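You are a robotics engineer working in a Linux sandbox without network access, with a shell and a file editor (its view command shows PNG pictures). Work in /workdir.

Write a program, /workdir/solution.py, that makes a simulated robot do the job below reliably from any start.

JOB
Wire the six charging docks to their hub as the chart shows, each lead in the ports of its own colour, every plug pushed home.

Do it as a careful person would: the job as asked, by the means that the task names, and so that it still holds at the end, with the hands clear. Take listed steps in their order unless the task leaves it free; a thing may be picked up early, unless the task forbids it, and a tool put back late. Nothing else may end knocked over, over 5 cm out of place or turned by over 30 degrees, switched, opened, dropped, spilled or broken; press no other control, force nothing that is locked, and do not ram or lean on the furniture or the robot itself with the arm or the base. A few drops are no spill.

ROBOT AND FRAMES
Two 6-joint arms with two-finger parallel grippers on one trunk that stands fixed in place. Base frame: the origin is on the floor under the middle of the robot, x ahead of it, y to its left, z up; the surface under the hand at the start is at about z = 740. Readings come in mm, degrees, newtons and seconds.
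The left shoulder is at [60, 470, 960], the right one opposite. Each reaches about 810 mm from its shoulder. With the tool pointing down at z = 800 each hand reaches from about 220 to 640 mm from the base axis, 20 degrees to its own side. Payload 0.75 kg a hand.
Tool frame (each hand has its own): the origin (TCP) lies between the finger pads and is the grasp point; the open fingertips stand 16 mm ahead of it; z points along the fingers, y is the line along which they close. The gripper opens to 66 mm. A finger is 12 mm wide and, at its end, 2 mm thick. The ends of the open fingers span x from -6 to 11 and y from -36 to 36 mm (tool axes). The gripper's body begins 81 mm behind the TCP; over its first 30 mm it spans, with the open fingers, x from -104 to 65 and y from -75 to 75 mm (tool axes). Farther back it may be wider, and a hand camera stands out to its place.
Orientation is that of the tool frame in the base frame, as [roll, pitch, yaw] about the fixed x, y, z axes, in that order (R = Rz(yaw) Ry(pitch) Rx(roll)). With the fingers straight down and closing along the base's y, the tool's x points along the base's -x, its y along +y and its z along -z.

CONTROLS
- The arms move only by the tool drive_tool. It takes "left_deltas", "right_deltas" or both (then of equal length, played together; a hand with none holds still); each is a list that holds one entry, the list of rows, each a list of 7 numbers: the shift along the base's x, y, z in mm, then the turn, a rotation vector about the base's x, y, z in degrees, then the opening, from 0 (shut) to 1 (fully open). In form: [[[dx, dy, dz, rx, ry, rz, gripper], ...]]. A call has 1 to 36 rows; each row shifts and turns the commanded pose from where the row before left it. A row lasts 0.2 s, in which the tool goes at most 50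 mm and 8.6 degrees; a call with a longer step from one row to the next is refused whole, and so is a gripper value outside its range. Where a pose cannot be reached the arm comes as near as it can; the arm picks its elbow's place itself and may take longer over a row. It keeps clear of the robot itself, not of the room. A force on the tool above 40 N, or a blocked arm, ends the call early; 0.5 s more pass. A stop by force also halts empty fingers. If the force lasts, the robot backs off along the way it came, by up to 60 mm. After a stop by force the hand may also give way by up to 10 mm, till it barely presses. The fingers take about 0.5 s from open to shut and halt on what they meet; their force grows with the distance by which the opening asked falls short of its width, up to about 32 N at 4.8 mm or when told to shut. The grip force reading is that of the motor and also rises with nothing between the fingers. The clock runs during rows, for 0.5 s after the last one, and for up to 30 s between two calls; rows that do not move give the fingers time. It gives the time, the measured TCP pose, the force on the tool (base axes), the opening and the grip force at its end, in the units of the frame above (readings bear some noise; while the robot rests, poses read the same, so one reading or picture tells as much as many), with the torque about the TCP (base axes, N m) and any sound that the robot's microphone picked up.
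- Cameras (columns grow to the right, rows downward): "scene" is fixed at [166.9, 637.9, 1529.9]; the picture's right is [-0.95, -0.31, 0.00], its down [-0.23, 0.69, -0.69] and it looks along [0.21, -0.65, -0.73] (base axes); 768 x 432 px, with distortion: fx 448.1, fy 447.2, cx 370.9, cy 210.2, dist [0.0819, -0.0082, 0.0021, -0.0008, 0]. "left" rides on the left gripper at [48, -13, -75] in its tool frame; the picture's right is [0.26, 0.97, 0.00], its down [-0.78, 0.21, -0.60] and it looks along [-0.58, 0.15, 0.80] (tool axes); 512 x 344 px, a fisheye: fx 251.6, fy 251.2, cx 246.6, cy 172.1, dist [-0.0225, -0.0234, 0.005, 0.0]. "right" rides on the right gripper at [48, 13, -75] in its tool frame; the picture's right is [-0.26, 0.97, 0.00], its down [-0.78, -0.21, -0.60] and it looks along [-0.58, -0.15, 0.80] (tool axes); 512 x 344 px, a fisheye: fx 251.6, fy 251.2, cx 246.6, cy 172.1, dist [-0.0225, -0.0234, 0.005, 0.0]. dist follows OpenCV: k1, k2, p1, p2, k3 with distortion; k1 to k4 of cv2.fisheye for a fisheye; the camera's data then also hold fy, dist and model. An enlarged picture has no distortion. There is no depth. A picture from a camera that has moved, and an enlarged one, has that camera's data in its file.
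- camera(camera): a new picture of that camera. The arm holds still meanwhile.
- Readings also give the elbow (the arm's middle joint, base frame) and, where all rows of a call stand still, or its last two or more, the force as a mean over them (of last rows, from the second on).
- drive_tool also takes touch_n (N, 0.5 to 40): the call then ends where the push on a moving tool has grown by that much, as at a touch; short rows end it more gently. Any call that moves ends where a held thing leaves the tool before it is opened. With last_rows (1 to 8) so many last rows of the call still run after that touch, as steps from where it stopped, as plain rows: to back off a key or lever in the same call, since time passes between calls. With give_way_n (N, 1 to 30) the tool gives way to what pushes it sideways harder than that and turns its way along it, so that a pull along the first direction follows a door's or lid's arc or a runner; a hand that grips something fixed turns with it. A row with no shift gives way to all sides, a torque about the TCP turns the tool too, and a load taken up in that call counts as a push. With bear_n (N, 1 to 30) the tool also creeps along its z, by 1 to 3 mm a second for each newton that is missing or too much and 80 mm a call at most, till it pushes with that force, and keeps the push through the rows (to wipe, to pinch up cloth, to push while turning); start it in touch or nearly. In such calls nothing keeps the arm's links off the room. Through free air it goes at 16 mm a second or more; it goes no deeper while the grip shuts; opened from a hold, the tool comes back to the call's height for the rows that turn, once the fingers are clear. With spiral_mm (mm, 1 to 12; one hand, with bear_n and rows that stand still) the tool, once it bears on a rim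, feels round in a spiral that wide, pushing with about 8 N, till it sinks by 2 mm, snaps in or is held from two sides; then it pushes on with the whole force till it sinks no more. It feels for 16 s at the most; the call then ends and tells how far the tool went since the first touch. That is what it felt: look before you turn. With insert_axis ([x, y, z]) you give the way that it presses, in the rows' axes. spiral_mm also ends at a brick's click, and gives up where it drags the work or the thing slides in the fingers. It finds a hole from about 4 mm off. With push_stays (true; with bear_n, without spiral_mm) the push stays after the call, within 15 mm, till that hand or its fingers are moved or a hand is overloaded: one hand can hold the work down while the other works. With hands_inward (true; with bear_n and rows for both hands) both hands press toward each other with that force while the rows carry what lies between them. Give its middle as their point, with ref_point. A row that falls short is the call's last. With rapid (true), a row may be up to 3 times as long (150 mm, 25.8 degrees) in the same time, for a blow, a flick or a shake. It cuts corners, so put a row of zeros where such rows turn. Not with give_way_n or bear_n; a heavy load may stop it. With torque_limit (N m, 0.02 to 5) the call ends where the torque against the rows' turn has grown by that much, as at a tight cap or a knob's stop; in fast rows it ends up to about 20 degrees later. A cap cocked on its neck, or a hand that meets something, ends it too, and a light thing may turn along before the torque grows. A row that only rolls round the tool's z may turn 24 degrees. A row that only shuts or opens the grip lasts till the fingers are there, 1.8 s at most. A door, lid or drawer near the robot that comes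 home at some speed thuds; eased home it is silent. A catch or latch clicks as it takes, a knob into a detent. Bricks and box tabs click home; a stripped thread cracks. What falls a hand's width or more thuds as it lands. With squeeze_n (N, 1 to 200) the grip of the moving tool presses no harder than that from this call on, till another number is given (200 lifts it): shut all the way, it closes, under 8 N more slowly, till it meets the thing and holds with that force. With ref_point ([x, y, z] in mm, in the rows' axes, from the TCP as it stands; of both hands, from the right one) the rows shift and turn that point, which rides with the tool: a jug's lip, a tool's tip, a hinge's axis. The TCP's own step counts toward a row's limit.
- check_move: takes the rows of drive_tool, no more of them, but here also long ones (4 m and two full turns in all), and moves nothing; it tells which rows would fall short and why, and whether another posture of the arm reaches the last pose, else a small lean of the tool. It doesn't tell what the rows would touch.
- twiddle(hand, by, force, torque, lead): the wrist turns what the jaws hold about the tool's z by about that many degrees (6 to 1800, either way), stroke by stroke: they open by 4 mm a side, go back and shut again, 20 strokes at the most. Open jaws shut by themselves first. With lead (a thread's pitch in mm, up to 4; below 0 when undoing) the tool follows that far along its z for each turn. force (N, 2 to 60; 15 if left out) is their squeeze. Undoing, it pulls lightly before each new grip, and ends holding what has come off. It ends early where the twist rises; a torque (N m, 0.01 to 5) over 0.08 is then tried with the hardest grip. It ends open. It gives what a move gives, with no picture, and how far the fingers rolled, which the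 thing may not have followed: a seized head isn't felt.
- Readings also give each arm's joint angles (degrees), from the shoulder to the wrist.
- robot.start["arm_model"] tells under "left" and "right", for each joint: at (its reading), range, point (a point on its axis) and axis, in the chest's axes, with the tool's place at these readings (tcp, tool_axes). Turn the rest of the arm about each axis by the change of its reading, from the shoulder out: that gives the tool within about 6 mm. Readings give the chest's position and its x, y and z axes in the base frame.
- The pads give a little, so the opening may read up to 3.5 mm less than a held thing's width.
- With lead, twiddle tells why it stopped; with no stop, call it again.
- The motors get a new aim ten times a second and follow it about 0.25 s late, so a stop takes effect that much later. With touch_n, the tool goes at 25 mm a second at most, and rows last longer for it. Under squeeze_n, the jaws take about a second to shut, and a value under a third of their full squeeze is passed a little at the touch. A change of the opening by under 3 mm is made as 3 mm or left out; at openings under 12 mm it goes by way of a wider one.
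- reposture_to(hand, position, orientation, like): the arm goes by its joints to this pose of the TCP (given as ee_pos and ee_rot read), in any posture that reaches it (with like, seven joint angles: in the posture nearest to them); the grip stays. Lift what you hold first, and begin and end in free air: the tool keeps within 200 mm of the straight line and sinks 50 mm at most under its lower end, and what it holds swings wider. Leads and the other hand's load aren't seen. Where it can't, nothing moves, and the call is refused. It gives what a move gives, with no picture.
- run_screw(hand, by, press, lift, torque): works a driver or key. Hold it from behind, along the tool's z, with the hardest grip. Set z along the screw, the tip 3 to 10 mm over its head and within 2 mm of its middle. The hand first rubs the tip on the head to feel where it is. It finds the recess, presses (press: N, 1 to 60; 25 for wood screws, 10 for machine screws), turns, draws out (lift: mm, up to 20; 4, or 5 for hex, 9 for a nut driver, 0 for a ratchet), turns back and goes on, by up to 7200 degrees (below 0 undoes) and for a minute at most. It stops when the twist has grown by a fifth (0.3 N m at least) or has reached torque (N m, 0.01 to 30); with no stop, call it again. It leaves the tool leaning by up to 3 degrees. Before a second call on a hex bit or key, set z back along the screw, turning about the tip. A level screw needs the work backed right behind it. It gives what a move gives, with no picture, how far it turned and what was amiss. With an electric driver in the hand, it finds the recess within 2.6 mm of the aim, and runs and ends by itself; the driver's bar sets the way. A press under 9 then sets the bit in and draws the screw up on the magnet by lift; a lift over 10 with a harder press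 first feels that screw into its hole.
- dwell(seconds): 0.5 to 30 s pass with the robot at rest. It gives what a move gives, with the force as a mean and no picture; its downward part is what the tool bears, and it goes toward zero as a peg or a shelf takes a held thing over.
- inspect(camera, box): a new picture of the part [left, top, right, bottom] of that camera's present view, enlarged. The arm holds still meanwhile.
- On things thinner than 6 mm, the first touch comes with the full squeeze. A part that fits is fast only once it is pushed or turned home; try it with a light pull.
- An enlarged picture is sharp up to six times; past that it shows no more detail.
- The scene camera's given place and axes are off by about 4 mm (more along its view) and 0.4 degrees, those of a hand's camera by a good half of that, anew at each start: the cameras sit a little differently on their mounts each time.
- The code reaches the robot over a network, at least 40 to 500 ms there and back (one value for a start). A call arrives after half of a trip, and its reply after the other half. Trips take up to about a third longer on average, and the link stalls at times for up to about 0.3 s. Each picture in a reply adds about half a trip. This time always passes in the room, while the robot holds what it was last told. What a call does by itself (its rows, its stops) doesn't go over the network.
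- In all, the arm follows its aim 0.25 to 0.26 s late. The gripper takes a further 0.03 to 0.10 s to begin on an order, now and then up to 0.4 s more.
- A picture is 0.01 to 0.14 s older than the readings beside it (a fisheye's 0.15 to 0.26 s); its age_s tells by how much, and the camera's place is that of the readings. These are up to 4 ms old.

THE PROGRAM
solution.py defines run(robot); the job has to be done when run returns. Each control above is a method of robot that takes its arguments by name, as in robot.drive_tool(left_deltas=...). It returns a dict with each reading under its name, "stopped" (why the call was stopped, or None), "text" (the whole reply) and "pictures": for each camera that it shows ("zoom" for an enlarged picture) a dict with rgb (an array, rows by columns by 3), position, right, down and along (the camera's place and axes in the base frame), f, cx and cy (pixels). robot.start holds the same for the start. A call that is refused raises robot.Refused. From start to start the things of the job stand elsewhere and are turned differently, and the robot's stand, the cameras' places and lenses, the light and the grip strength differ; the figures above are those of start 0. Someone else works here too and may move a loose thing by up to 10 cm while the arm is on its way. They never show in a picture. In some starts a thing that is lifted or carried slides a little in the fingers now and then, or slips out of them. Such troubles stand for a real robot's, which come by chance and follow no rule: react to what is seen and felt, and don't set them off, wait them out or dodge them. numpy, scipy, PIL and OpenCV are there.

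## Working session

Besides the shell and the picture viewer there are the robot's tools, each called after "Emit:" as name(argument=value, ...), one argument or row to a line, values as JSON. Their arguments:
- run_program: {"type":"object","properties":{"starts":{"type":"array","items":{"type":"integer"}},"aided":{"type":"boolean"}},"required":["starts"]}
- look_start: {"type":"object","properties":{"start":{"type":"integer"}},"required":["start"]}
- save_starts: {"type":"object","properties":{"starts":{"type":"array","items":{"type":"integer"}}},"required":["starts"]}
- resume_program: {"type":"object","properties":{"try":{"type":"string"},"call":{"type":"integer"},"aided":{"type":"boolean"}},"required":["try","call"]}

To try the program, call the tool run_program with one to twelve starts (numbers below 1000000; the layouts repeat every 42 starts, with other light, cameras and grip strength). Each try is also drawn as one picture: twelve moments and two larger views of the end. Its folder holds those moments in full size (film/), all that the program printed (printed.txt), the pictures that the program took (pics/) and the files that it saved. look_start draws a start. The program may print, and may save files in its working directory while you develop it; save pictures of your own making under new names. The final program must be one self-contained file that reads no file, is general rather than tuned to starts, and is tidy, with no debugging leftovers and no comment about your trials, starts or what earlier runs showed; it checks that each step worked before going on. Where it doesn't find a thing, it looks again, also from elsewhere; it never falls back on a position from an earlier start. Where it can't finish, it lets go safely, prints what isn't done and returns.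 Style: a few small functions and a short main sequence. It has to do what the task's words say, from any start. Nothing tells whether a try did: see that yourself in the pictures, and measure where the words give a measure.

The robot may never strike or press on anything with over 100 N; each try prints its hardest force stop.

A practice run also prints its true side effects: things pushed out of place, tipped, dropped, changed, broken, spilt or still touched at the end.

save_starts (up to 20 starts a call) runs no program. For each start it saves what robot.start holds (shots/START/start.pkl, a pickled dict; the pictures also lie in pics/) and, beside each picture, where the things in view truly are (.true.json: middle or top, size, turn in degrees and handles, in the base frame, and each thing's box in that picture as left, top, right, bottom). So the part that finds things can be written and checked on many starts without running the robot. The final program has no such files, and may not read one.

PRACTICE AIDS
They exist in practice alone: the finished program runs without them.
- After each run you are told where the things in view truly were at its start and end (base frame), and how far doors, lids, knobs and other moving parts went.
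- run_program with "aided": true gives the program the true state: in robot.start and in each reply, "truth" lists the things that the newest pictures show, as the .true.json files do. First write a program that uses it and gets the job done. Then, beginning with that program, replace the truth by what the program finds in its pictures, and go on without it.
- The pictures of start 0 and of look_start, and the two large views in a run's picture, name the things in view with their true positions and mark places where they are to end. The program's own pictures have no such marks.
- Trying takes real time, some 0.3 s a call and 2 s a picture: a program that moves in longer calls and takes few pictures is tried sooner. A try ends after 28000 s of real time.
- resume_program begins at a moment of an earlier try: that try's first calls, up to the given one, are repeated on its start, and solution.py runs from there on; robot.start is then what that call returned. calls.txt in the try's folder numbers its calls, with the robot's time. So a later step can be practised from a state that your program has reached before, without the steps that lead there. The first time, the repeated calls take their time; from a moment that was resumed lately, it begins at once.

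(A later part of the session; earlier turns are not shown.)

```bash
cd /workdir && wc -l parts/*.py && cat build.sh
```

```text
  216 parts/10_arm.py
  152 parts/20_sight.py
   39 parts/30_shapes.py
   99 parts/35_plan.py
  212 parts/40_find.py
  437 parts/50_work.py
 1155 total
#!/bin/bash
cd /workdir; cat parts/*.py "$@" > solution.py; python3 -m py_compile solution.py
```

```bash
cd /workdir && cat parts/10_arm.py parts/20_sight.py
```

```text
from contextlib import suppress
from itertools import islice
from typing import NamedTuple

import cv2
import numpy as np
from scipy.optimize import least_squares
from scipy.spatial.transform import Rotation

# ---------------------------------------------------------------- poses


def pose(position=(0, 0, 0), rotation=np.eye(3)):
    T = np.eye(4)
    T[:3, :3], T[:3, 3] = rotation, position
    return T


def turn(degrees):
    return Rotation.from_rotvec(degrees, degrees=True).as_matrix()


def euler(axes, degrees):
    return Rotation.from_euler(axes, degrees, degrees=True).as_matrix()


def turn_of(R):
    return Rotation.from_matrix(R[:3, :3]).as_rotvec(degrees=True)


def carry(T, points):
    return np.asarray(points, float) @ T[:3, :3].T + T[:3, 3]


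def shifted(T, shift):
    return pose(T[:3, 3] + shift, T[:3, :3])


def step_between(A, B):
    """Shift and turn, in base axes, that lead from pose A to pose B."""
    return np.r_[B[:3, 3] - A[:3, 3], turn_of(B[:3, :3] @ A[:3, :3].T)]


def stepped(T, step):
    return pose(T[:3, 3] + step[:3], turn(step[3:]) @ T[:3, :3])


inv, norm = np.linalg.inv, np.linalg.norm

# ---------------------------------------------------------------- arms

JOINTS = [0, 1, 3, 4, 5, 6]
PLAY = np.array([0.08, 1.1, 0.38, 0.01, 0.05, 0.01])    # degrees by which friction makes a joint trail
JITTER = np.array([0.05, 0.07, 0.1, 0.2, 0.12, 0.22])   # degrees by which like moves differ
FLEX = np.array([0.45, 0.15, 0.145, 0.95, 0.26, 1.0])   # degrees by which a joint gives per N m
SPARE = np.array([5, 2, 5, 8, 5, 8])                    # degrees kept from the joints' ends
FLANGE = turn([0, 90, 0])
MAX_OPENING = 66.0


class Setback(Exception):
    """A step didn't work out."""


class Lost(Setback):
    """A thing can't be found anywhere."""


class Arm:
    """One arm, driven with allowance for the friction, sag and reading errors of its joints."""

    def __init__(self, robot, side):
        self.robot, self.side, self.reading = robot, side, robot.start
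        self.sign = 1 if side == "left" else -1
        model, chest = robot.start["arm_model"][side], np.round(robot.start["chest position"])
        points = np.array([*model["point"], model["tcp"]])[[1, 3, 5, 7]] + chest
        self.shoulder, self.links = points[0], norm(np.diff(points, axis=0), axis=1)
        self.limits = np.array(model["range"])[JOINTS].T + [SPARE, -SPARE]
        home = pose(points[3], turn(turn_of(np.array(model["tool_axes"]).T)))
        self.senses, self.zero = np.array([-self.sign, 1, 1, -self.sign, 1, -self.sign]), 0
        self.zero = np.array(model["at"])[JOINTS] - self.postures(home)[0]
        self.aim, self.opening = self.read_tool(), MAX_OPENING
        self.sag, self.play = np.zeros(6), PLAY.copy()
        self.doubt = np.array([np.diag([1, (0.2 * p) ** 2]) for p in PLAY])
        self.lens = View(robot.start["pictures"][side])
        self.read_mount = inv(home) @ self.lens.pose
        self.error, self.mount = np.zeros(6), self.read_mount
        self.pad_sides, self.pad_depths = [], []

    def get(self, name):
        return np.array(self.reading[f"{self.side}_{name}"])

    def read_tool(self):
        return pose(self.get("ee_pos"), euler("xyz", self.get("ee_rot")))

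    def joints(self):
        return self.solve(self.read_tool(), self.get("joint angles")[JOINTS]) + self.error

    def tool(self):
        return self.forward(self.joints())

    def forward(self, q):
        a = (q - self.zero) * self.senses
        upper, lower = euler("ZY", [a[0], a[1] - 90]), euler("ZY", [a[0], a[1] + a[2] - 90])
        flange = lower @ euler("XYX", a[3:])
        return pose(self.shoulder + self.links @ [upper[:, 0], lower[:, 0], flange[:, 0]], flange @ FLANGE)

    def postures(self, T):
        """The joint angles, with the wrist bent either way, that put the tool at T."""
        (x, y, z), (a, b, _) = carry(T, [0, 0, -self.links[2]]) - self.shoulder, self.links
        bend = np.arccos(np.clip((x * x + y * y + z * z - a * a - b * b) / (2 * a * b), -1, 1))
        lift = np.arctan2(np.hypot(x, y), z) - np.arctan2(b * np.sin(bend), a + b * np.cos(bend))
        arm = np.degrees([np.arctan2(y, x), lift, bend])
        wrist = euler("ZY", [arm[0], arm[1] + arm[2] - 90]).T @ T[:3, :3] @ FLANGE.T
        a = np.r_[arm, Rotation.from_matrix(wrist).as_euler("XYX", degrees=True)]
        return (np.array([a, a * [1, 1, 1, 1, -1, 1] + [0, 0, 0, 180, 0, 180]]) * self.senses + self.zero + 180) % 360 - 180

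    def solve(self, T, near):
        return near + min((self.postures(T) - near + 180) % 360 - 180, key=norm)

    def command(self, q, way=0):
        """The pose to ask for so that joints that turn this way come to rest at q."""
        return self.forward(q - self.error + self.sag + way * self.play)

    def strain(self, q, point, force):
        """How far the joints give at q when a point that rides with the tool pushes with this force."""
        local = carry(inv(self.forward(q)), point)
        return FLEX * np.degrees([(carry(self.forward(q + d), local) - point) @ force for d in np.eye(6) / 1000])

    def went_through(self, reading):
        """Take in a reply; after a stop, the commanded pose is wherever the arm has got to."""
        self.reading = reading
        if reading["stopped"] or "out of reach" in reading["text"]:
            log("STOPPED", self.side, reading["stopped"], notes(reading))  # DBG
            self.aim = self.command(self.joints())
            self.doubt[:, 0, 0] += 1
            return False
        return True

    def send(self, aims):
        """Drive the commanded pose through these poses; False if the robot stopped short."""
        rows = []
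        for aim in aims:
            step = step_between(self.aim, aim)
            n = int(max(norm(step[:3]) / 49, norm(step[3:]) / 8.4)) + 1
            rows += [[*(step / n), self.opening / MAX_OPENING]] * n
            self.aim = aim
        return all(self.went_through(self.robot.drive_tool(**{self.side + "_deltas": [rows[i:i + 36]]}))
                   for i in range(0, len(rows), 36))

    def learn(self, miss, way, travel):
        """Kalman update of each joint's sag and play from how far a move fell short."""
        for j, P in enumerate(self.doubt):
            P += np.diag([(0.02 * travel) ** 2 + 0.02 ** 2, (0.002 * travel * PLAY[j]) ** 2])
            if way[j]:
                h = np.array([1, way[j]])
                gain = P @ h / (h @ P @ h + JITTER[j] ** 2)
                self.sag[j] += gain[0] * miss[j]
                self.play[j] = np.clip(self.play[j] + gain[1] * miss[j], 0.4 * PLAY[j], 1.8 * PLAY[j])
                P -= np.outer(gain, h @ P)

    def move(self, *goals, speed=15.0, free=True):
        """Go in straight lines through the goals (speed in mm a row), in free air unless told otherwise."""
        start = q = self.joints()
        here, aims = self.tool(), []
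        for goal in goals:
            step = step_between(here, goal)
            n = int(max(norm(step[:3]) / speed, norm(step[3:]) / 6)) + 1
            for k in range(1, n + 1):
                last, q = q, self.solve(stepped(here, step * k / n), q)
                way = np.sign(q - last) * (abs(q - last) * n > 0.6 * JITTER)
                aims.append(self.command(q, way))
            here = goal
        if not self.send(aims + aims[-1:] * 3 + [self.command(q, way * [1, 0.2, 0.4, 1, 1, 1])]):
            raise Setback(f"the {self.side} arm stopped short")
        if free:
            self.learn(q - self.joints(), way, abs(q - start).max())

    def swing(self, q):
        """Go by the joints to this posture and come to rest there."""
        start = self.joints()
        way = np.sign(q - start)
        aim, like = self.command(q, way), np.insert(q - self.error, 2, 0)
        angles = Rotation.from_matrix(aim[:3, :3]).as_euler("xyz", degrees=True)
        try:
            reading = self.robot.reposture_to(hand=self.side, position=aim[:3, 3].tolist(),
                                              orientation=angles.tolist(), like=like.tolist())
            self.aim = aim
            went = self.went_through(reading) and self.went_through(self.robot.dwell(seconds=0.6))
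        except self.robot.Refused:
            log("REFUSED", start, q)  # DBG
            steps = np.linspace(start, q, int(abs(q - start).max() / 4) + 2)[1:]
            went = self.send([self.command(p, way) for p in steps] + [aim] * 3)
        if not went or abs(q - self.joints()).max() > 20:
            raise Setback(f"the {self.side} arm stopped short")
        self.learn(q - self.joints(), way * (abs(q - start) > 3), abs(q - start).max())

    def grip(self, opening):
        self.opening = opening
        self.send([self.aim] * 4)

    def look(self, point=None, span=0):
        """A picture from this hand; with a point, enlarged to about span mm round it."""
        if point is None:
            view = View(self.robot.camera(camera=self.side)["pictures"][self.side])
        else:
            point = carry(inv(self.tool() @ self.mount), point)
            size = np.array(self.lens.rgb.shape[1::-1])
            half = np.clip(span / 2 * self.lens.focus[0] / norm(point), 30, size[1] / 2)
            middle = np.clip(self.lens.pixels(point), half, size - half)
            box = [int(c) for c in (*(middle - half), *(middle + half))]
            view = View(self.robot.inspect(camera=self.side, box=box)["pictures"]["zoom"])
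        view.joints = self.solve(view.pose @ inv(self.read_mount), self.joints())
        view.pose = self.forward(view.joints + self.error) @ self.mount
        keep(self, view)  # DBG
        return view


# ---------------------------------------------------------------- sight

COLOURS = {  # in the order of the hub's ports: lowest and highest hue, least saturation, least chroma
    "blue": (200, 245, 0.35, 0.07), "red": (-15, 7, 0.4, 0.1), "yellow": (34, 62, 0.42, 0.18),
    "green": (90, 150, 0.28, 0.07), "orange": (7, 34, 0.35, 0.12), "purple": (255, 305, 0.28, 0.07)}
WOOD_HUE, WOOD_GLOW = 24.5, 0.9
GAMMA = 2.2


class View:
    """A picture with its camera's model; pose leads from the camera's frame to the base's."""

    def __init__(self, picture):
        self.light = cv2.GaussianBlur((picture["rgb"] / np.float32(255)) ** GAMMA, (0, 0), 0.7)
        self.rgb = cv2.GaussianBlur(picture["rgb"].astype(np.float32), (0, 0), 0.7)
        axes = np.c_[picture["right"], picture["down"], picture["along"]]
        self.pose = pose(picture["position"], turn(turn_of(axes)))
        self.focus = np.array([picture["f"], picture.get("fy", picture["f"])])
        self.centre = np.array([picture["cx"], picture["cy"]])
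        self.bend = picture["dist"] if picture.get("model") == "fisheye" else None
        self.picture = picture  # DBG
        self.hsv, self.masks = cv2.cvtColor(self.rgb / 255, cv2.COLOR_RGB2HSV), {}

    def pixels(self, points):
        """Where points, given in the camera's frame, lie in the picture."""
        side, depth = points[..., :2], points[..., 2:]
        if self.bend is None:
            return side / np.maximum(depth, 1) * self.focus + self.centre
        off = norm(side, axis=-1, keepdims=True) + 1e-9
        angle = np.minimum(np.arctan2(off, depth), 1.5)
        return side / off * angle * np.polyval([*self.bend[::-1], 1], angle ** 2) * self.focus + self.centre

    def scale(self, point):
        """Pixels per mm at a point in the camera's frame."""
        return norm(self.pixels(point + np.eye(3)) - self.pixels(point)) / np.sqrt(2)

    def mask(self, colour):
        """How surely, from 0 to 1, each pixel has this colour; warm colours are judged against the wood."""
        if colour not in self.masks:
            hue, sat, val = cv2.split(self.hsv)
            hue, (low, high, pale, dull) = (hue + 30) % 360 - 30, COLOURS[colour]
            wood = (abs(hue - 26) < 10) & (abs(sat - 0.55) < 0.28) & (abs(val - 0.5) < 0.3)
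            warmth = ramp(hue, 0, 25) * (hue < 75)
            hue = hue - 12 * val ** 3 * warmth
            hue -= (np.median(np.r_[hue[wood], [WOOD_HUE] * 2000]) - WOOD_HUE) * warmth
            sure = ramp(np.minimum(hue - low, high - hue), -2, 2) * ramp(sat / pale, 0.8, 1.2) * ramp(sat * val / dull, 0.7, 1.3)
            if colour == "orange":
                glow = sat + 0.5 * val + 0.012 * np.maximum(WOOD_HUE - hue, 0)
                sure *= ramp(glow - np.median(np.r_[glow[wood], [WOOD_GLOW] * 2000]), 0.16, 0.26)
            self.masks[colour] = sure.astype(np.float32)
        return self.masks[colour]


def ramp(x, low, high):
    return np.clip((x - low) / (high - low), 0, 1)


def sample(image, pixels):
    return cv2.remap(image, pixels.astype(np.float32), None, cv2.INTER_LINEAR)


def outline(view, T, points, spacing=1.0):
    """Points along the outline of a convex shape at T in the camera's frame, with outward normals."""
    pixels = view.pixels(carry(T, points))
    hull = cv2.convexHull(pixels.astype(np.float32), returnPoints=False)[:, 0]
    hull = np.r_[hull, hull[0]]
    along = np.r_[0, np.cumsum(norm(np.diff(points[hull], axis=0), axis=1))]
    at = np.arange(spacing / 2, along[-1], spacing)
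    edge = np.diff(pixels[hull], axis=0)[np.searchsorted(along, at) - 1]
    normals = edge[:, ::-1] * [1, -1] / (norm(edge, axis=1, keepdims=True) + 1e-9)
    return np.transpose([np.interp(at, along, c) for c in points[hull].T]), normals


def covered(view, points, pixels, margin):
    """Which pixels lie behind the convex body with these points in the camera's frame."""
    hull = cv2.convexHull(view.pixels(points).astype(np.float32))
    return np.array([cv2.pointPolygonTest(hull, p, True) > -margin for p in pixels.tolist()])


def edges(view, colour, pixels, normals, reach):
    """How far along each normal the colour ends (nan where it doesn't)."""
    steps = np.arange(-reach - 6, reach + 7)
    line = pixels[:, None] + steps[:, None] * normals[:, None]
    rgb, inside = sample(view.light, line), sample(view.mask(colour), line)
    slope = norm(rgb[:, 2:] - rgb[:, :-2], axis=2)
    drop = (inside[:, :-10] + inside[:, 2:-8] - inside[:, 8:-2] - inside[:, 10:]) / 2
    score = slope[:, 4:-4] * np.clip(drop, 0, 1) ** 2 * np.exp(-0.5 * (steps[5:-5] / reach) ** 2)
    row, best = np.arange(len(line))[:, None], score.argmax(axis=1)[:, None]
    near = best + 4 + np.arange(-3, 4)
    weight = np.maximum(slope[row, near] - 0.5 * slope[row, near].max(axis=1, keepdims=True), 0) + 1e-9
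    found = (weight * steps[near + 1]).sum(axis=1) / weight.sum(axis=1)
    framed = ((line > 0) & (line < np.array(view.rgb.shape[1::-1]) - 1))[row, near].all(axis=(1, 2))
    return np.where((drop[row, best][:, 0] > 0.4) & framed, found, np.nan)


def grid(step, *spans):
    """All shifts within plus and minus the spans along x, y and z."""
    return np.stack(np.meshgrid(*[np.arange(-(s // step), s // step + 1) * step for s in spans]), -1).reshape(-1, 3)


def search(view, shapes, T, shifts, margin):
    """Shift shapes from T (camera's frame) to where their colours lie most inside and least outside them."""
    scores, shifts = 0, shifts @ T[:3, :3].T
    for colour, points, sign in shapes:
        rim, normals = outline(view, T, points, 2.5 * margin)
        pixels = view.pixels(carry(T, rim) + shifts[:, None])
        out = sign * normals * margin * view.scale(T[:3, 3])
        mask = view.mask(colour)
        scores = scores + (sample(mask, pixels - out) - sample(mask, pixels + out)).mean(axis=1) / len(shapes)
    return scores.max(), shifted(T, shifts[scores.argmax()])


def nudged(T, x):
    return T @ pose(x[:3], turn(x[3:]))


def fit(view, shapes, guess, doubt, reaches=(2, 1, 0.5, 0.5), seen=None, start=None):
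    """Lay coloured shapes onto their edges in a picture; gives their pose and how much of each outline matches.

    A shape is (colour, points, 1 for a blot or -1 for a hole). The guess is a pose in the camera's frame,
    doubt its spread in mm and degrees along the shapes' axes. Outlines count only where seen allows.
    """
    x, doubt = step_between(np.eye(4), np.eye(4) if start is None else inv(guess) @ start), np.array(doubt, float)
    for reach in reaches:
        T = nudged(guess, x)
        scale = view.scale(T[:3, 3])
        parts = [(outline(view, T, points), colour, sign) for colour, points, sign in shapes]
        points = np.concatenate([p for (p, _), _, _ in parts])
        normals = np.concatenate([n * sign for (_, n), _, sign in parts])
        owner = np.concatenate([[i] * len(p) for i, ((p, _), _, _) in enumerate(parts)])
        pixels = view.pixels(carry(T, points))
        found = np.concatenate([edges(view, colour, pixels[owner == i], normals[owner == i], int(reach * scale) + 2)
                                for i, (_, colour, _) in enumerate(parts)])
        shown = np.ones(len(points), bool) if seen is None else seen(view, T, points, owner)
        use = np.isfinite(found) & shown

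        def misses(x):
            return ((view.pixels(carry(nudged(guess, x), points[use])) - pixels[use]) * normals[use]).sum(1) - found[use]

        spread = max(0.25 * reach * scale, 0.5)
        for _ in range(4):
            miss = misses(x)
            J = np.transpose([(misses(x + d) - miss) / 0.01 for d in np.eye(6) * 0.01])
            weight = 1 / (1 + (miss / spread) ** 2) ** 2 / (2 * spread) ** 2
            x -= np.linalg.solve(J.T * weight @ J + np.diag(doubt ** -2), J.T * weight @ miss + x / doubt ** 2)
    hit = np.zeros(len(points))
    hit[use] = abs(misses(x)) < max(0.35 * scale, 1.0)
    if DEBUG is not None: DEBUG.append((view, view.pixels(carry(nudged(guess, x), points)), hit, shown, normals, pixels + normals * found[:, None]))  # DBG
    return nudged(guess, x), np.bincount(owner, hit) / np.maximum(np.bincount(owner, shown), 1)
DEBUG = None  # DBG
```

```bash
cd /workdir && cat parts/30_shapes.py parts/35_plan.py
```

```text
# ---------------------------------------------------------------- the things (mm)
# Frames have x into the port and z up; a port's origin is on its face, a plug's in the middle of its body.

TABLE, PORT_HEIGHT, PITCH = 740.0, 30.0, 36.0
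NOSE, PLUG_HEIGHT = 15.0, 12.0
SEAT = pose([-NOSE, 0, 0])
PLUG_WIDTH = {"flat": 17.0, "round": 13.0}
ROUNDING = {"flat": 2.0, "round": 4.0}


def plate(width, height, radius, centre=(0, 0, 0)):
    """Rim of a rounded rectangle across x."""
    a = np.radians(np.arange(3.75, 360, 7.5))
    ring = np.c_[0 * a, np.cos(a), np.sin(a)]
    return centre + ring * radius + np.sign(ring) * [0, width / 2 - radius, height / 2 - radius]


def plug_shapes(colour, kind):
    width, r = PLUG_WIDTH[kind], ROUNDING[kind]
    body = [plate(width - 2 * (r - s), PLUG_HEIGHT - 2 * (r - s), s, (x, 0, 0))
            for a in np.radians(np.linspace(0, 89, 7)) for s, d in [(r * np.cos(a), r - r * np.sin(a))]
            for x in (NOSE - d, d - NOSE)]
    sleeve = [plate(8.4, 8.4, 4.2, (-NOSE, 0, 0)), plate(5.6, 5.6, 2.8, (-NOSE - 10, 0, 0))]
    return [(colour, np.concatenate(body), 1), (colour, np.concatenate(sleeve), 1)]


def port_shapes(colour, kind, y=0.0):
    """The patch round a port, the mark on top of its housing, and the port's own rim."""
    if kind == "flat":
        patch, mark, hole = plate(28.2, 30.2, 2), plate(28.3, 25.2, 2)[:, ::-1] + [17.9, 0, 26.4], plate(13.7, 6, 0.1)
    else:
        patch, mark, hole = plate(24, 24, 12), plate(56, 12.1, 2)[:, ::-1] + [10.7, 0, 16.15], plate(7.2, 7.2, 3.6)
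    return [(colour, patch + [0, y, 0], 1), (colour, mark + [0, y, 0], 1), (colour, hole + [0, y, 0], -1)]


HUB_Y = {colour: (2.5 - i) * PITCH for i, colour in enumerate(COLOURS)}
HUB = [shape for colour, y in HUB_Y.items() for shape in port_shapes(colour, "flat", y)[:2]]


# ---------------------------------------------------------------- getting about

STAND_EDGE, STAND_TOP = 176.0, 910.0
STATION = [(0.0, 26.0), (62.0, 175.0)]  # front and top of the housings and of the devices, in the hub's frame
STATION_END = 385.0


def hand(position, yaw=0.0, tilt=0.0):
    """Tool pose with the fingers down, tilted to point ahead, and the camera behind them."""
    return pose(position, euler("ZY", [yaw, -tilt]) @ np.diag([-1.0, 1, -1]))


def finger(opening, side):
    """Corners of one finger in the tool's frame, from its tip up."""
    levels = ((16, -6, 6, 2), (-35, -25, 14, 22), (-60, -35, 24, 29))
    return np.array([[(x, side * (opening / 2 + y), z) for x in ends for y in (0, thick)] for z, *ends, thick in levels])


def hand_points(opening):
    """Points on the outside of the gripper, in the tool's frame."""
    body = np.array([(-35, 76, -80), (15, 76, -80), (-35, 76, -110), (-116, 30, -118), (-97, 30, -92),
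                     (62, 22, -85), (52, 22, -72), (35, 35, -150), (-35, 35, -150), (35, 35, -200)])
    fingers = [np.linspace(*finger(opening, side)[:2], 6).reshape(-1, 3) for side in (1, -1)]
    return np.r_[body, body * [1, -1, 1], *fingers, finger(opening, 1)[2], finger(opening, -1)[2]]


class Bench:
    """The two arms and what is known of the workplace."""

    def __init__(self, robot):
        self.arms = [Arm(robot, side) for side in ("left", "right")]
        self.hub = pose([420, -60, TABLE + PORT_HEIGHT])
        self.ports, self.last_seen = {}, {}    # by (colour, kind) of plug
        self.tries, self.pushed = [], []       # where plugs were reached for; which were pushed at their ports
        self.latched, self.home = set(), {}    # which were heard to snap in; the gaps of those seen home
        self.at_work, self.overview = None, None

    def clear(self, arm, q, opening, margin=3.0, plugs=()):
        """Whether the gripper is clear of the station, the table, the robot's stand and these seated plugs."""
        local = hand_points(opening)
        points, body = carry(arm.forward(q), local), local[:, 2] < -50
        x, y, z = carry(inv(self.hub), points).T
        station = any(((abs(y) < STATION_END + margin) & (x > front - margin) & (z < top + margin)).any()
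                      for front, top in STATION)
        for key in plugs:
            station |= (abs(carry(inv(self.ports[key]), points) + [22, 0, 10]) < [26, 14, 20]).all(axis=1).any()
        x, _, z = np.minimum(carry(arm.command(q), local), points + 6).T
        stand = ((x < STAND_EDGE + 14 * body) & (z < STAND_TOP)).any()
        return not station and not stand and points[body, 2].min() > TABLE + 14

    def posture(self, arm, poses, opening, wrist=10.0, plugs=()):
        """Joint angles at the first pose from which the arm can go straight on to the others, or None."""
        for first in sorted(arm.postures(poses[0]), key=lambda q: abs(q[3]) + 40 * (q[4] < 0)):
            qs = [arm.solve(T, first) for T in poses]
            if all((q > arm.limits[0]).all() and (q < arm.limits[1]).all() and 16 < q[2] - arm.zero[2] < 166
                   and wrist <= q[4] * np.sign(first[4]) < 110 and abs(q - first).max() < 50
                   and self.clear(arm, q, opening, plugs=plugs) for q in qs):
                return first
        return None

    def swing(self, arm, q):
        """Swing to a posture, by way of a higher one if the direct way isn't clear."""
        start = arm.joints()
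        middle, width = (start + q) / 2, max(arm.opening, 20)
        lowest = min(arm.tool()[2, 3], arm.forward(q)[2, 3], TABLE + 70) - 5
        for lift in (0, 40, 80, 130, 200):
            via = arm.solve(shifted(arm.forward(middle), [np.clip(330 - arm.forward(middle)[0, 3], -lift / 3, lift / 3), 0, lift]), middle)
            way = np.r_[np.linspace(start, via, 10)[2:], np.linspace(via, q, 10)[1:-2]]
            if all(self.clear(arm, p, width, 10) and arm.forward(p)[2, 3] > lowest for p in way):
                break
        log("swing", arm.side, lift, q)  # DBG
        if lift:
            arm.swing(via)
        arm.swing(q)

    def travel(self, arm, q):
        """Take this arm to a posture, with the other one out of its way."""
        if self.at_work not in (None, arm):
            self.park(self.at_work)
        self.at_work = arm
        self.swing(arm, q)

    def park(self, arm):
        self.swing(arm, self.posture(arm, [hand([320, 480 * arm.sign, 1020], 0, -10)], MAX_OPENING))
        self.at_work = None

    def visit(self, poses, arms=None):
        """Take an open hand to the first of the poses that an arm can reach; gives that arm, or None."""
        for T in poses:
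            for arm in arms or sorted(self.arms, key=lambda arm: -arm.sign * T[1, 3] - 60 * (arm is self.at_work)):
                q = self.posture(arm, [T], MAX_OPENING, 0)
                if q is not None:
                    self.travel(arm, q)
                    if arm.opening < MAX_OPENING:
                        arm.grip(MAX_OPENING)
                    return arm
        return None
```

```bash
cd /workdir && cat parts/40_find.py
```

```text
# ---------------------------------------------------------------- finding things


def find_hub(bench, arm):
    """A picture from high up that shows the hub, and the hub's pose in the camera's frame."""
    for y, tilt in ((80, 35), (200, 30), (0, 35), (80, 20)):
        if bench.visit([hand([310, y * arm.sign, 1000], 0, tilt)], [arm]):
            view = arm.look()
            starts = [inv(view.pose) @ pose([520, 0, TABLE + PORT_HEIGHT + z], turn([0, 0, yaw]))
                      for yaw in range(-12, 13, 4) for z in (-15, 15)]
            _, T = max((search(view, HUB, T, grid(7, 160, 300, 0), 4) for T in starts), key=lambda r: r[0])
            T, match = fit(view, HUB, T, [20, 20, 20, 5, 5, 5], (6, 4, 3, 2, 1, 1))
            if match.mean() > 0.45:
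                return view, T
    raise Lost("the hub was not found")


def adjust(sights, hub):
    """Find the arms' joint errors, their cameras' mounts and the hub's pose that explain all sights of the hub."""
    arms = list(sights)

    def unpack(x):
        return pose([*x[:2], TABLE + PORT_HEIGHT], turn([0, 0, x[2]])), zip(arms, x[3:].reshape(-1, 2, 6))

    def misses(x):
        (hub, parts), out = unpack(x), []
        for arm, (error, mount) in parts:
            out += [error / [1, 1, 1, 4, 4, 4], mount / [1.5, 1.5, 1.5, 0.3, 0.3, 0.3]]
            for q, T in sights[arm]:
                seen = arm.forward(q + error) @ nudged(arm.read_mount, mount) @ T
                out.append(step_between(hub, seen) / [1, 1, 1, 0.4, 0.4, 0.4])
        return np.concatenate(out)

    found = least_squares(misses, np.r_[hub[:2, 3], np.zeros(1 + 12 * len(arms))], loss="soft_l1", f_scale=2, max_nfev=30)
    hub, parts = unpack(found.x)
    for arm, (error, mount) in parts:
        arm.error, arm.mount = error, nudged(arm.read_mount, mount)
    log("adjust", found.x, np.sqrt(np.mean(found.fun ** 2)))  # DBG
    return hub


def calibrate(bench):
    """Look at the hub with both hands from several sides, to place it and to correct the arms' readings."""
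    sights = {}
    for arm in bench.arms:
        view, T = find_hub(bench, arm)
        sights[arm] = [(view.joints, T)]
        bench.hub = adjust(sights, view.pose @ T)
        for x, y, z, yaw, tilt in ((-130, 0, 130, 0, 40), (-110, 70, 70, -25, 25), (-110, -50, 70, 25, 25),
                                   (-100, 0, 65, 0, 25), (-60, 0, 150, 0, 10)):
            spot = bench.hub @ hand([x, y * arm.sign, z], yaw * arm.sign, tilt)
            if bench.visit([shifted(spot, [-k, k * arm.sign, 0]) for k in range(0, 150, 15)], [arm]):
                view = arm.look(bench.hub[:3, 3], 230)
                _, T = search(view, HUB, inv(view.pose) @ bench.hub, grid(3, 15, 15, 9), 3)
                T, match = fit(view, HUB, T, [10, 10, 10, 3, 3, 3], (4, 2, 1, 0.5, 0.5))
                if match.mean() > 0.3:
                    sights[arm].append((view.joints, T))
                    bench.hub = adjust(sights, bench.hub)
    bench.ports.update({(colour, "flat"): bench.hub @ pose([0, y, 0]) for colour, y in HUB_Y.items()})


def find_docks(bench):
    """Find each dock's port by its coloured marks, on either side of the hub."""
    for y in (-250, 250, -190, 190, -330, 330):
        missing = [colour for colour in COLOURS if (colour, "round") not in bench.ports]
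        arm = missing and bench.visit([bench.hub @ hand([-120, y, 150], 0, 35)])
        if not arm:
            continue
        wide = arm.look()
        for colour in missing:
            shapes, row = port_shapes(colour, "round"), bench.hub @ pose([0, 290 * np.sign(y), 0])
            score, T = search(wide, shapes[:2], inv(wide.pose) @ row, grid(3, 30, 160, 6), 2.5)
            if score > 0.5:
                view = arm.look(carry(wide.pose, T[:3, 3]), 100)
                _, T = search(view, shapes[:2], inv(view.pose) @ wide.pose @ T, grid(2, 10, 12, 4), 2)
                T, match = fit(view, shapes, T, [5, 5, 5, 1, 1, 2], (3, 2, 1, 0.5, 0.5))
                log("dock", colour, round(score, 2), step_between(bench.hub, view.pose @ T)[:3], match)  # DBG
                if match[0] > 0.6:
                    bench.ports[colour, "round"] = pose((view.pose @ T)[:3, 3], bench.hub[:3, :3])


def on_table(view, mask, x, y):
    """The values of a picture's mask at these places on the table."""
    places = np.dstack([x, y, np.full_like(x, TABLE + PLUG_HEIGHT / 2)])
    return sample(mask, view.pixels(carry(inv(view.pose), places)))


def other_leads(view, colour):
    return sum(view.mask(other) for other in COLOURS if other != colour)


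def clutter(view, mask, plug, xs, ys):
    """How much of an area, given in a plug's frame, a mask takes up."""
    x, y, _ = carry(plug, np.dstack(np.meshgrid(xs, ys, [0]))).T
    return on_table(view, mask, x, y).mean()


def at_height(view, point, z):
    """The point at height z on the line of sight through this one."""
    eye = view.pose[:3, 3]
    return eye + (point - eye) * (z - eye[2]) / (point[2] - eye[2])


def blots(bench, colour):
    """Places on the free table where the overview shows this colour thicker than a cord."""
    view, (x, y) = bench.overview, np.meshgrid(np.arange(150, 780, 1.5), np.arange(-850, 850, 1.5))
    own, others = [(on_table(view, mask, x, y) > 0.5).astype(np.uint8)
                   for mask in (view.mask(colour), other_leads(view, colour))]
    own |= others & cv2.morphologyEx(own, cv2.MORPH_CLOSE, np.ones((5, 5)))
    count, _, stats, middles = cv2.connectedComponentsWithStats(
        (cv2.distanceTransform(own, cv2.DIST_L2, 5) > 3).astype(np.uint8))
    places = [np.r_[middles[i] * 1.5 + [150, -850], TABLE + PLUG_HEIGHT / 2]
              for i in range(1, count) if 3 < stats[i, cv2.CC_STAT_AREA] < 600]
    return [p for p in places for x, y, _ in [carry(inv(bench.hub), p)] if x < (-5 if abs(y) < STATION_END else 150)]


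def free_outline(view, T, points, owner):
    """The parts of a plug's outline where body, sleeve and cord don't run into each other."""
    pixels, margin = view.pixels(carry(T, points)), 0.3 * view.scale(T[:3, 3])
    body = np.r_[points[owner == 0], plate(8, 8, 4, (-NOSE, 0, 0))]
    tail = np.r_[points[owner == 1], plate(4, 4, 2, (-NOSE - 13, 0, 0))]
    end = (points[:, 0] < -NOSE - 9.9) & (abs(points[:, 1]) < 1.8)
    return ~np.where(owner == 0, covered(view, carry(T, tail), pixels, margin),
                     covered(view, carry(T, body), pixels, margin) | end)


def likeness(view, shapes, T):
    """How well a plug's colour ends at its outline, where no other lead lies over it."""
    colour = shapes[0][0]
    (body, body_out), (sleeve, sleeve_out) = [outline(view, T, points) for _, points, _ in shapes]
    points, owner = np.r_[body, sleeve], np.repeat([0, 1], [len(body), len(sleeve)])
    pixels = view.pixels(carry(T, points))[None]
    out = np.r_[body_out, sleeve_out] * max(0.9 * view.scale(T[:3, 3]), 2)
    ends = (sample(view.mask(colour), pixels - out) - sample(view.mask(colour), pixels + out))[0]
    free = free_outline(view, T, points, owner) * (1 + owner)
    bare = free * (sample(other_leads(view, colour), pixels - out)[0] < 0.3)
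    return (ends * bare).sum() / max(bare.sum(), 0.7 * free.sum())


def refit_lying(view, colour, kind, plug, reach):
    """Match and pose of a plug that lies within reach mm of this pose."""
    shapes = plug_shapes(colour, kind)
    _, T = search(view, shapes, inv(view.pose) @ plug, grid(2, reach, reach, 0) @ plug[:3, :3], 1.5)
    T, _ = fit(view, shapes, T, [3, 3, 3, 12, 5, 5], (3, 2, 1, 1, 0.5), free_outline)
    return likeness(view, shapes, T), view.pose @ T


def fit_lying(view, colour, kinds, middle):
    """Match, kind and pose of a plug that lies on the table about here."""
    results = []
    for kind, roll in [("round", 0), *[("flat", roll) for roll in (0, 30, -30, 90)]]:
        if kind in kinds and not (roll and max(r[0] for r in results) > 0.85):
            shapes, shifts = plug_shapes(colour, kind), grid(2, 12, 12, 0) @ turn([roll, 0, 0])
            starts = [pose(middle + [0, 0, 2.5 * bool(roll)], euler("ZX", [yaw, roll])) for yaw in range(0, 360, 12)]
            _, T = max((search(view, shapes, inv(view.pose) @ T, shifts, 1.5) for T in starts), key=lambda r: r[0])
            for half_turn in (np.eye(4), pose(rotation=euler("XZX", [-roll, 180, roll]))):
                match, plug = refit_lying(view, colour, kind, view.pose @ T @ half_turn, 8)
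                results.append((match - 0.1 * bool(roll), kind, plug))
    best = max(results, key=lambda r: r[0])
    log("lying", colour, best[1], np.array([m for m, k, _ in results]), best[2][:3, 3], rpy(best[2]))  # DBG
    return best


def look_down(bench, spot, height=270.0):
    """Take an overview of the table from as nearly above this spot as a hand can get."""
    shifts = sorted(((back, aside) for back in (-30, 20, 80, 150, 220, 300) for aside in range(-180, 181, 60)),
                    key=lambda s: np.hypot(s[0] - 20, s[1]))
    eyes = [hand([spot[0] - back, spot[1] + aside, TABLE + height], 0, np.degrees(np.arctan2(back, height)) - 18)
            for back, aside in shifts]
    if bench.visit([eye @ pose([-48, 0, 75]) for eye in eyes]):
        TAG[0] = "wide"  # DBG
        bench.overview = bench.at_work.look()


def examine(bench, colour, kinds, middle):
    """Look closely, from above, at a blot; gives the match, kind and pose of the plug there, and the picture."""
    if norm(middle[:2] - bench.overview.pose[:2, 3] - [20, 0]) > 90:
        look_down(bench, middle)
        middle = min(blots(bench, colour) + [middle], key=lambda m: norm(m - middle) or 40)
    TAG[0] = "blot"  # DBG
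    view = bench.at_work.look(middle, 90)
    return *fit_lying(view, colour, kinds, middle), view


def mate_of(key):
    return key[0], "round" if key[1] == "flat" else "flat"


def find_plug(bench, key):
    """Pose of a loose plug and a close picture of it; the table is searched from where it was last seen outward."""
    (colour, kind), port, mate = key, bench.ports[key], mate_of(key)
    guess = bench.last_seen.get(key, carry(port, [-140, 0.3 * (port[1, 3] - bench.hub[1, 3]), 0]))
    taken = carry(bench.ports[mate], [-NOSE, 0, 0]) if mate in bench.pushed else np.zeros(3)
    spots = [(x, y) for y in range(-640, 641, 160) for x in (270, 470)]
    tried, doubtful = [], []
    for spot in [guess, *sorted(spots, key=lambda s: norm(guess[:2] - s))]:
        look_down(bench, spot)
        found = [m for m in blots(bench, colour) if norm(at_height(bench.overview, m, taken[2]) - taken) > 24]
        for middle in sorted(found, key=lambda m: norm(m - guess)):
            if sum(norm(middle - m) < 25 for m in tried) < 3:
                tried.append(middle)
                match, seen, plug, view = examine(bench, colour, [kind] if mate in bench.home else PLUG_WIDTH, middle)
                if match > 0.45 and abs(plug[2, 3] - TABLE - 8) < 10:
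                    bench.last_seen[colour, seen] = plug[:3, 3]
                    if seen == kind:
                        if match > 0.68 or any(norm(plug[:3, 3] - p[:3, 3]) < 5 and plug[:3, 0] @ p[:3, 0] > 0.97
                                               for p in doubtful):
                            return plug, view
                        doubtful.append(plug)
    raise Lost("it was not found")
```

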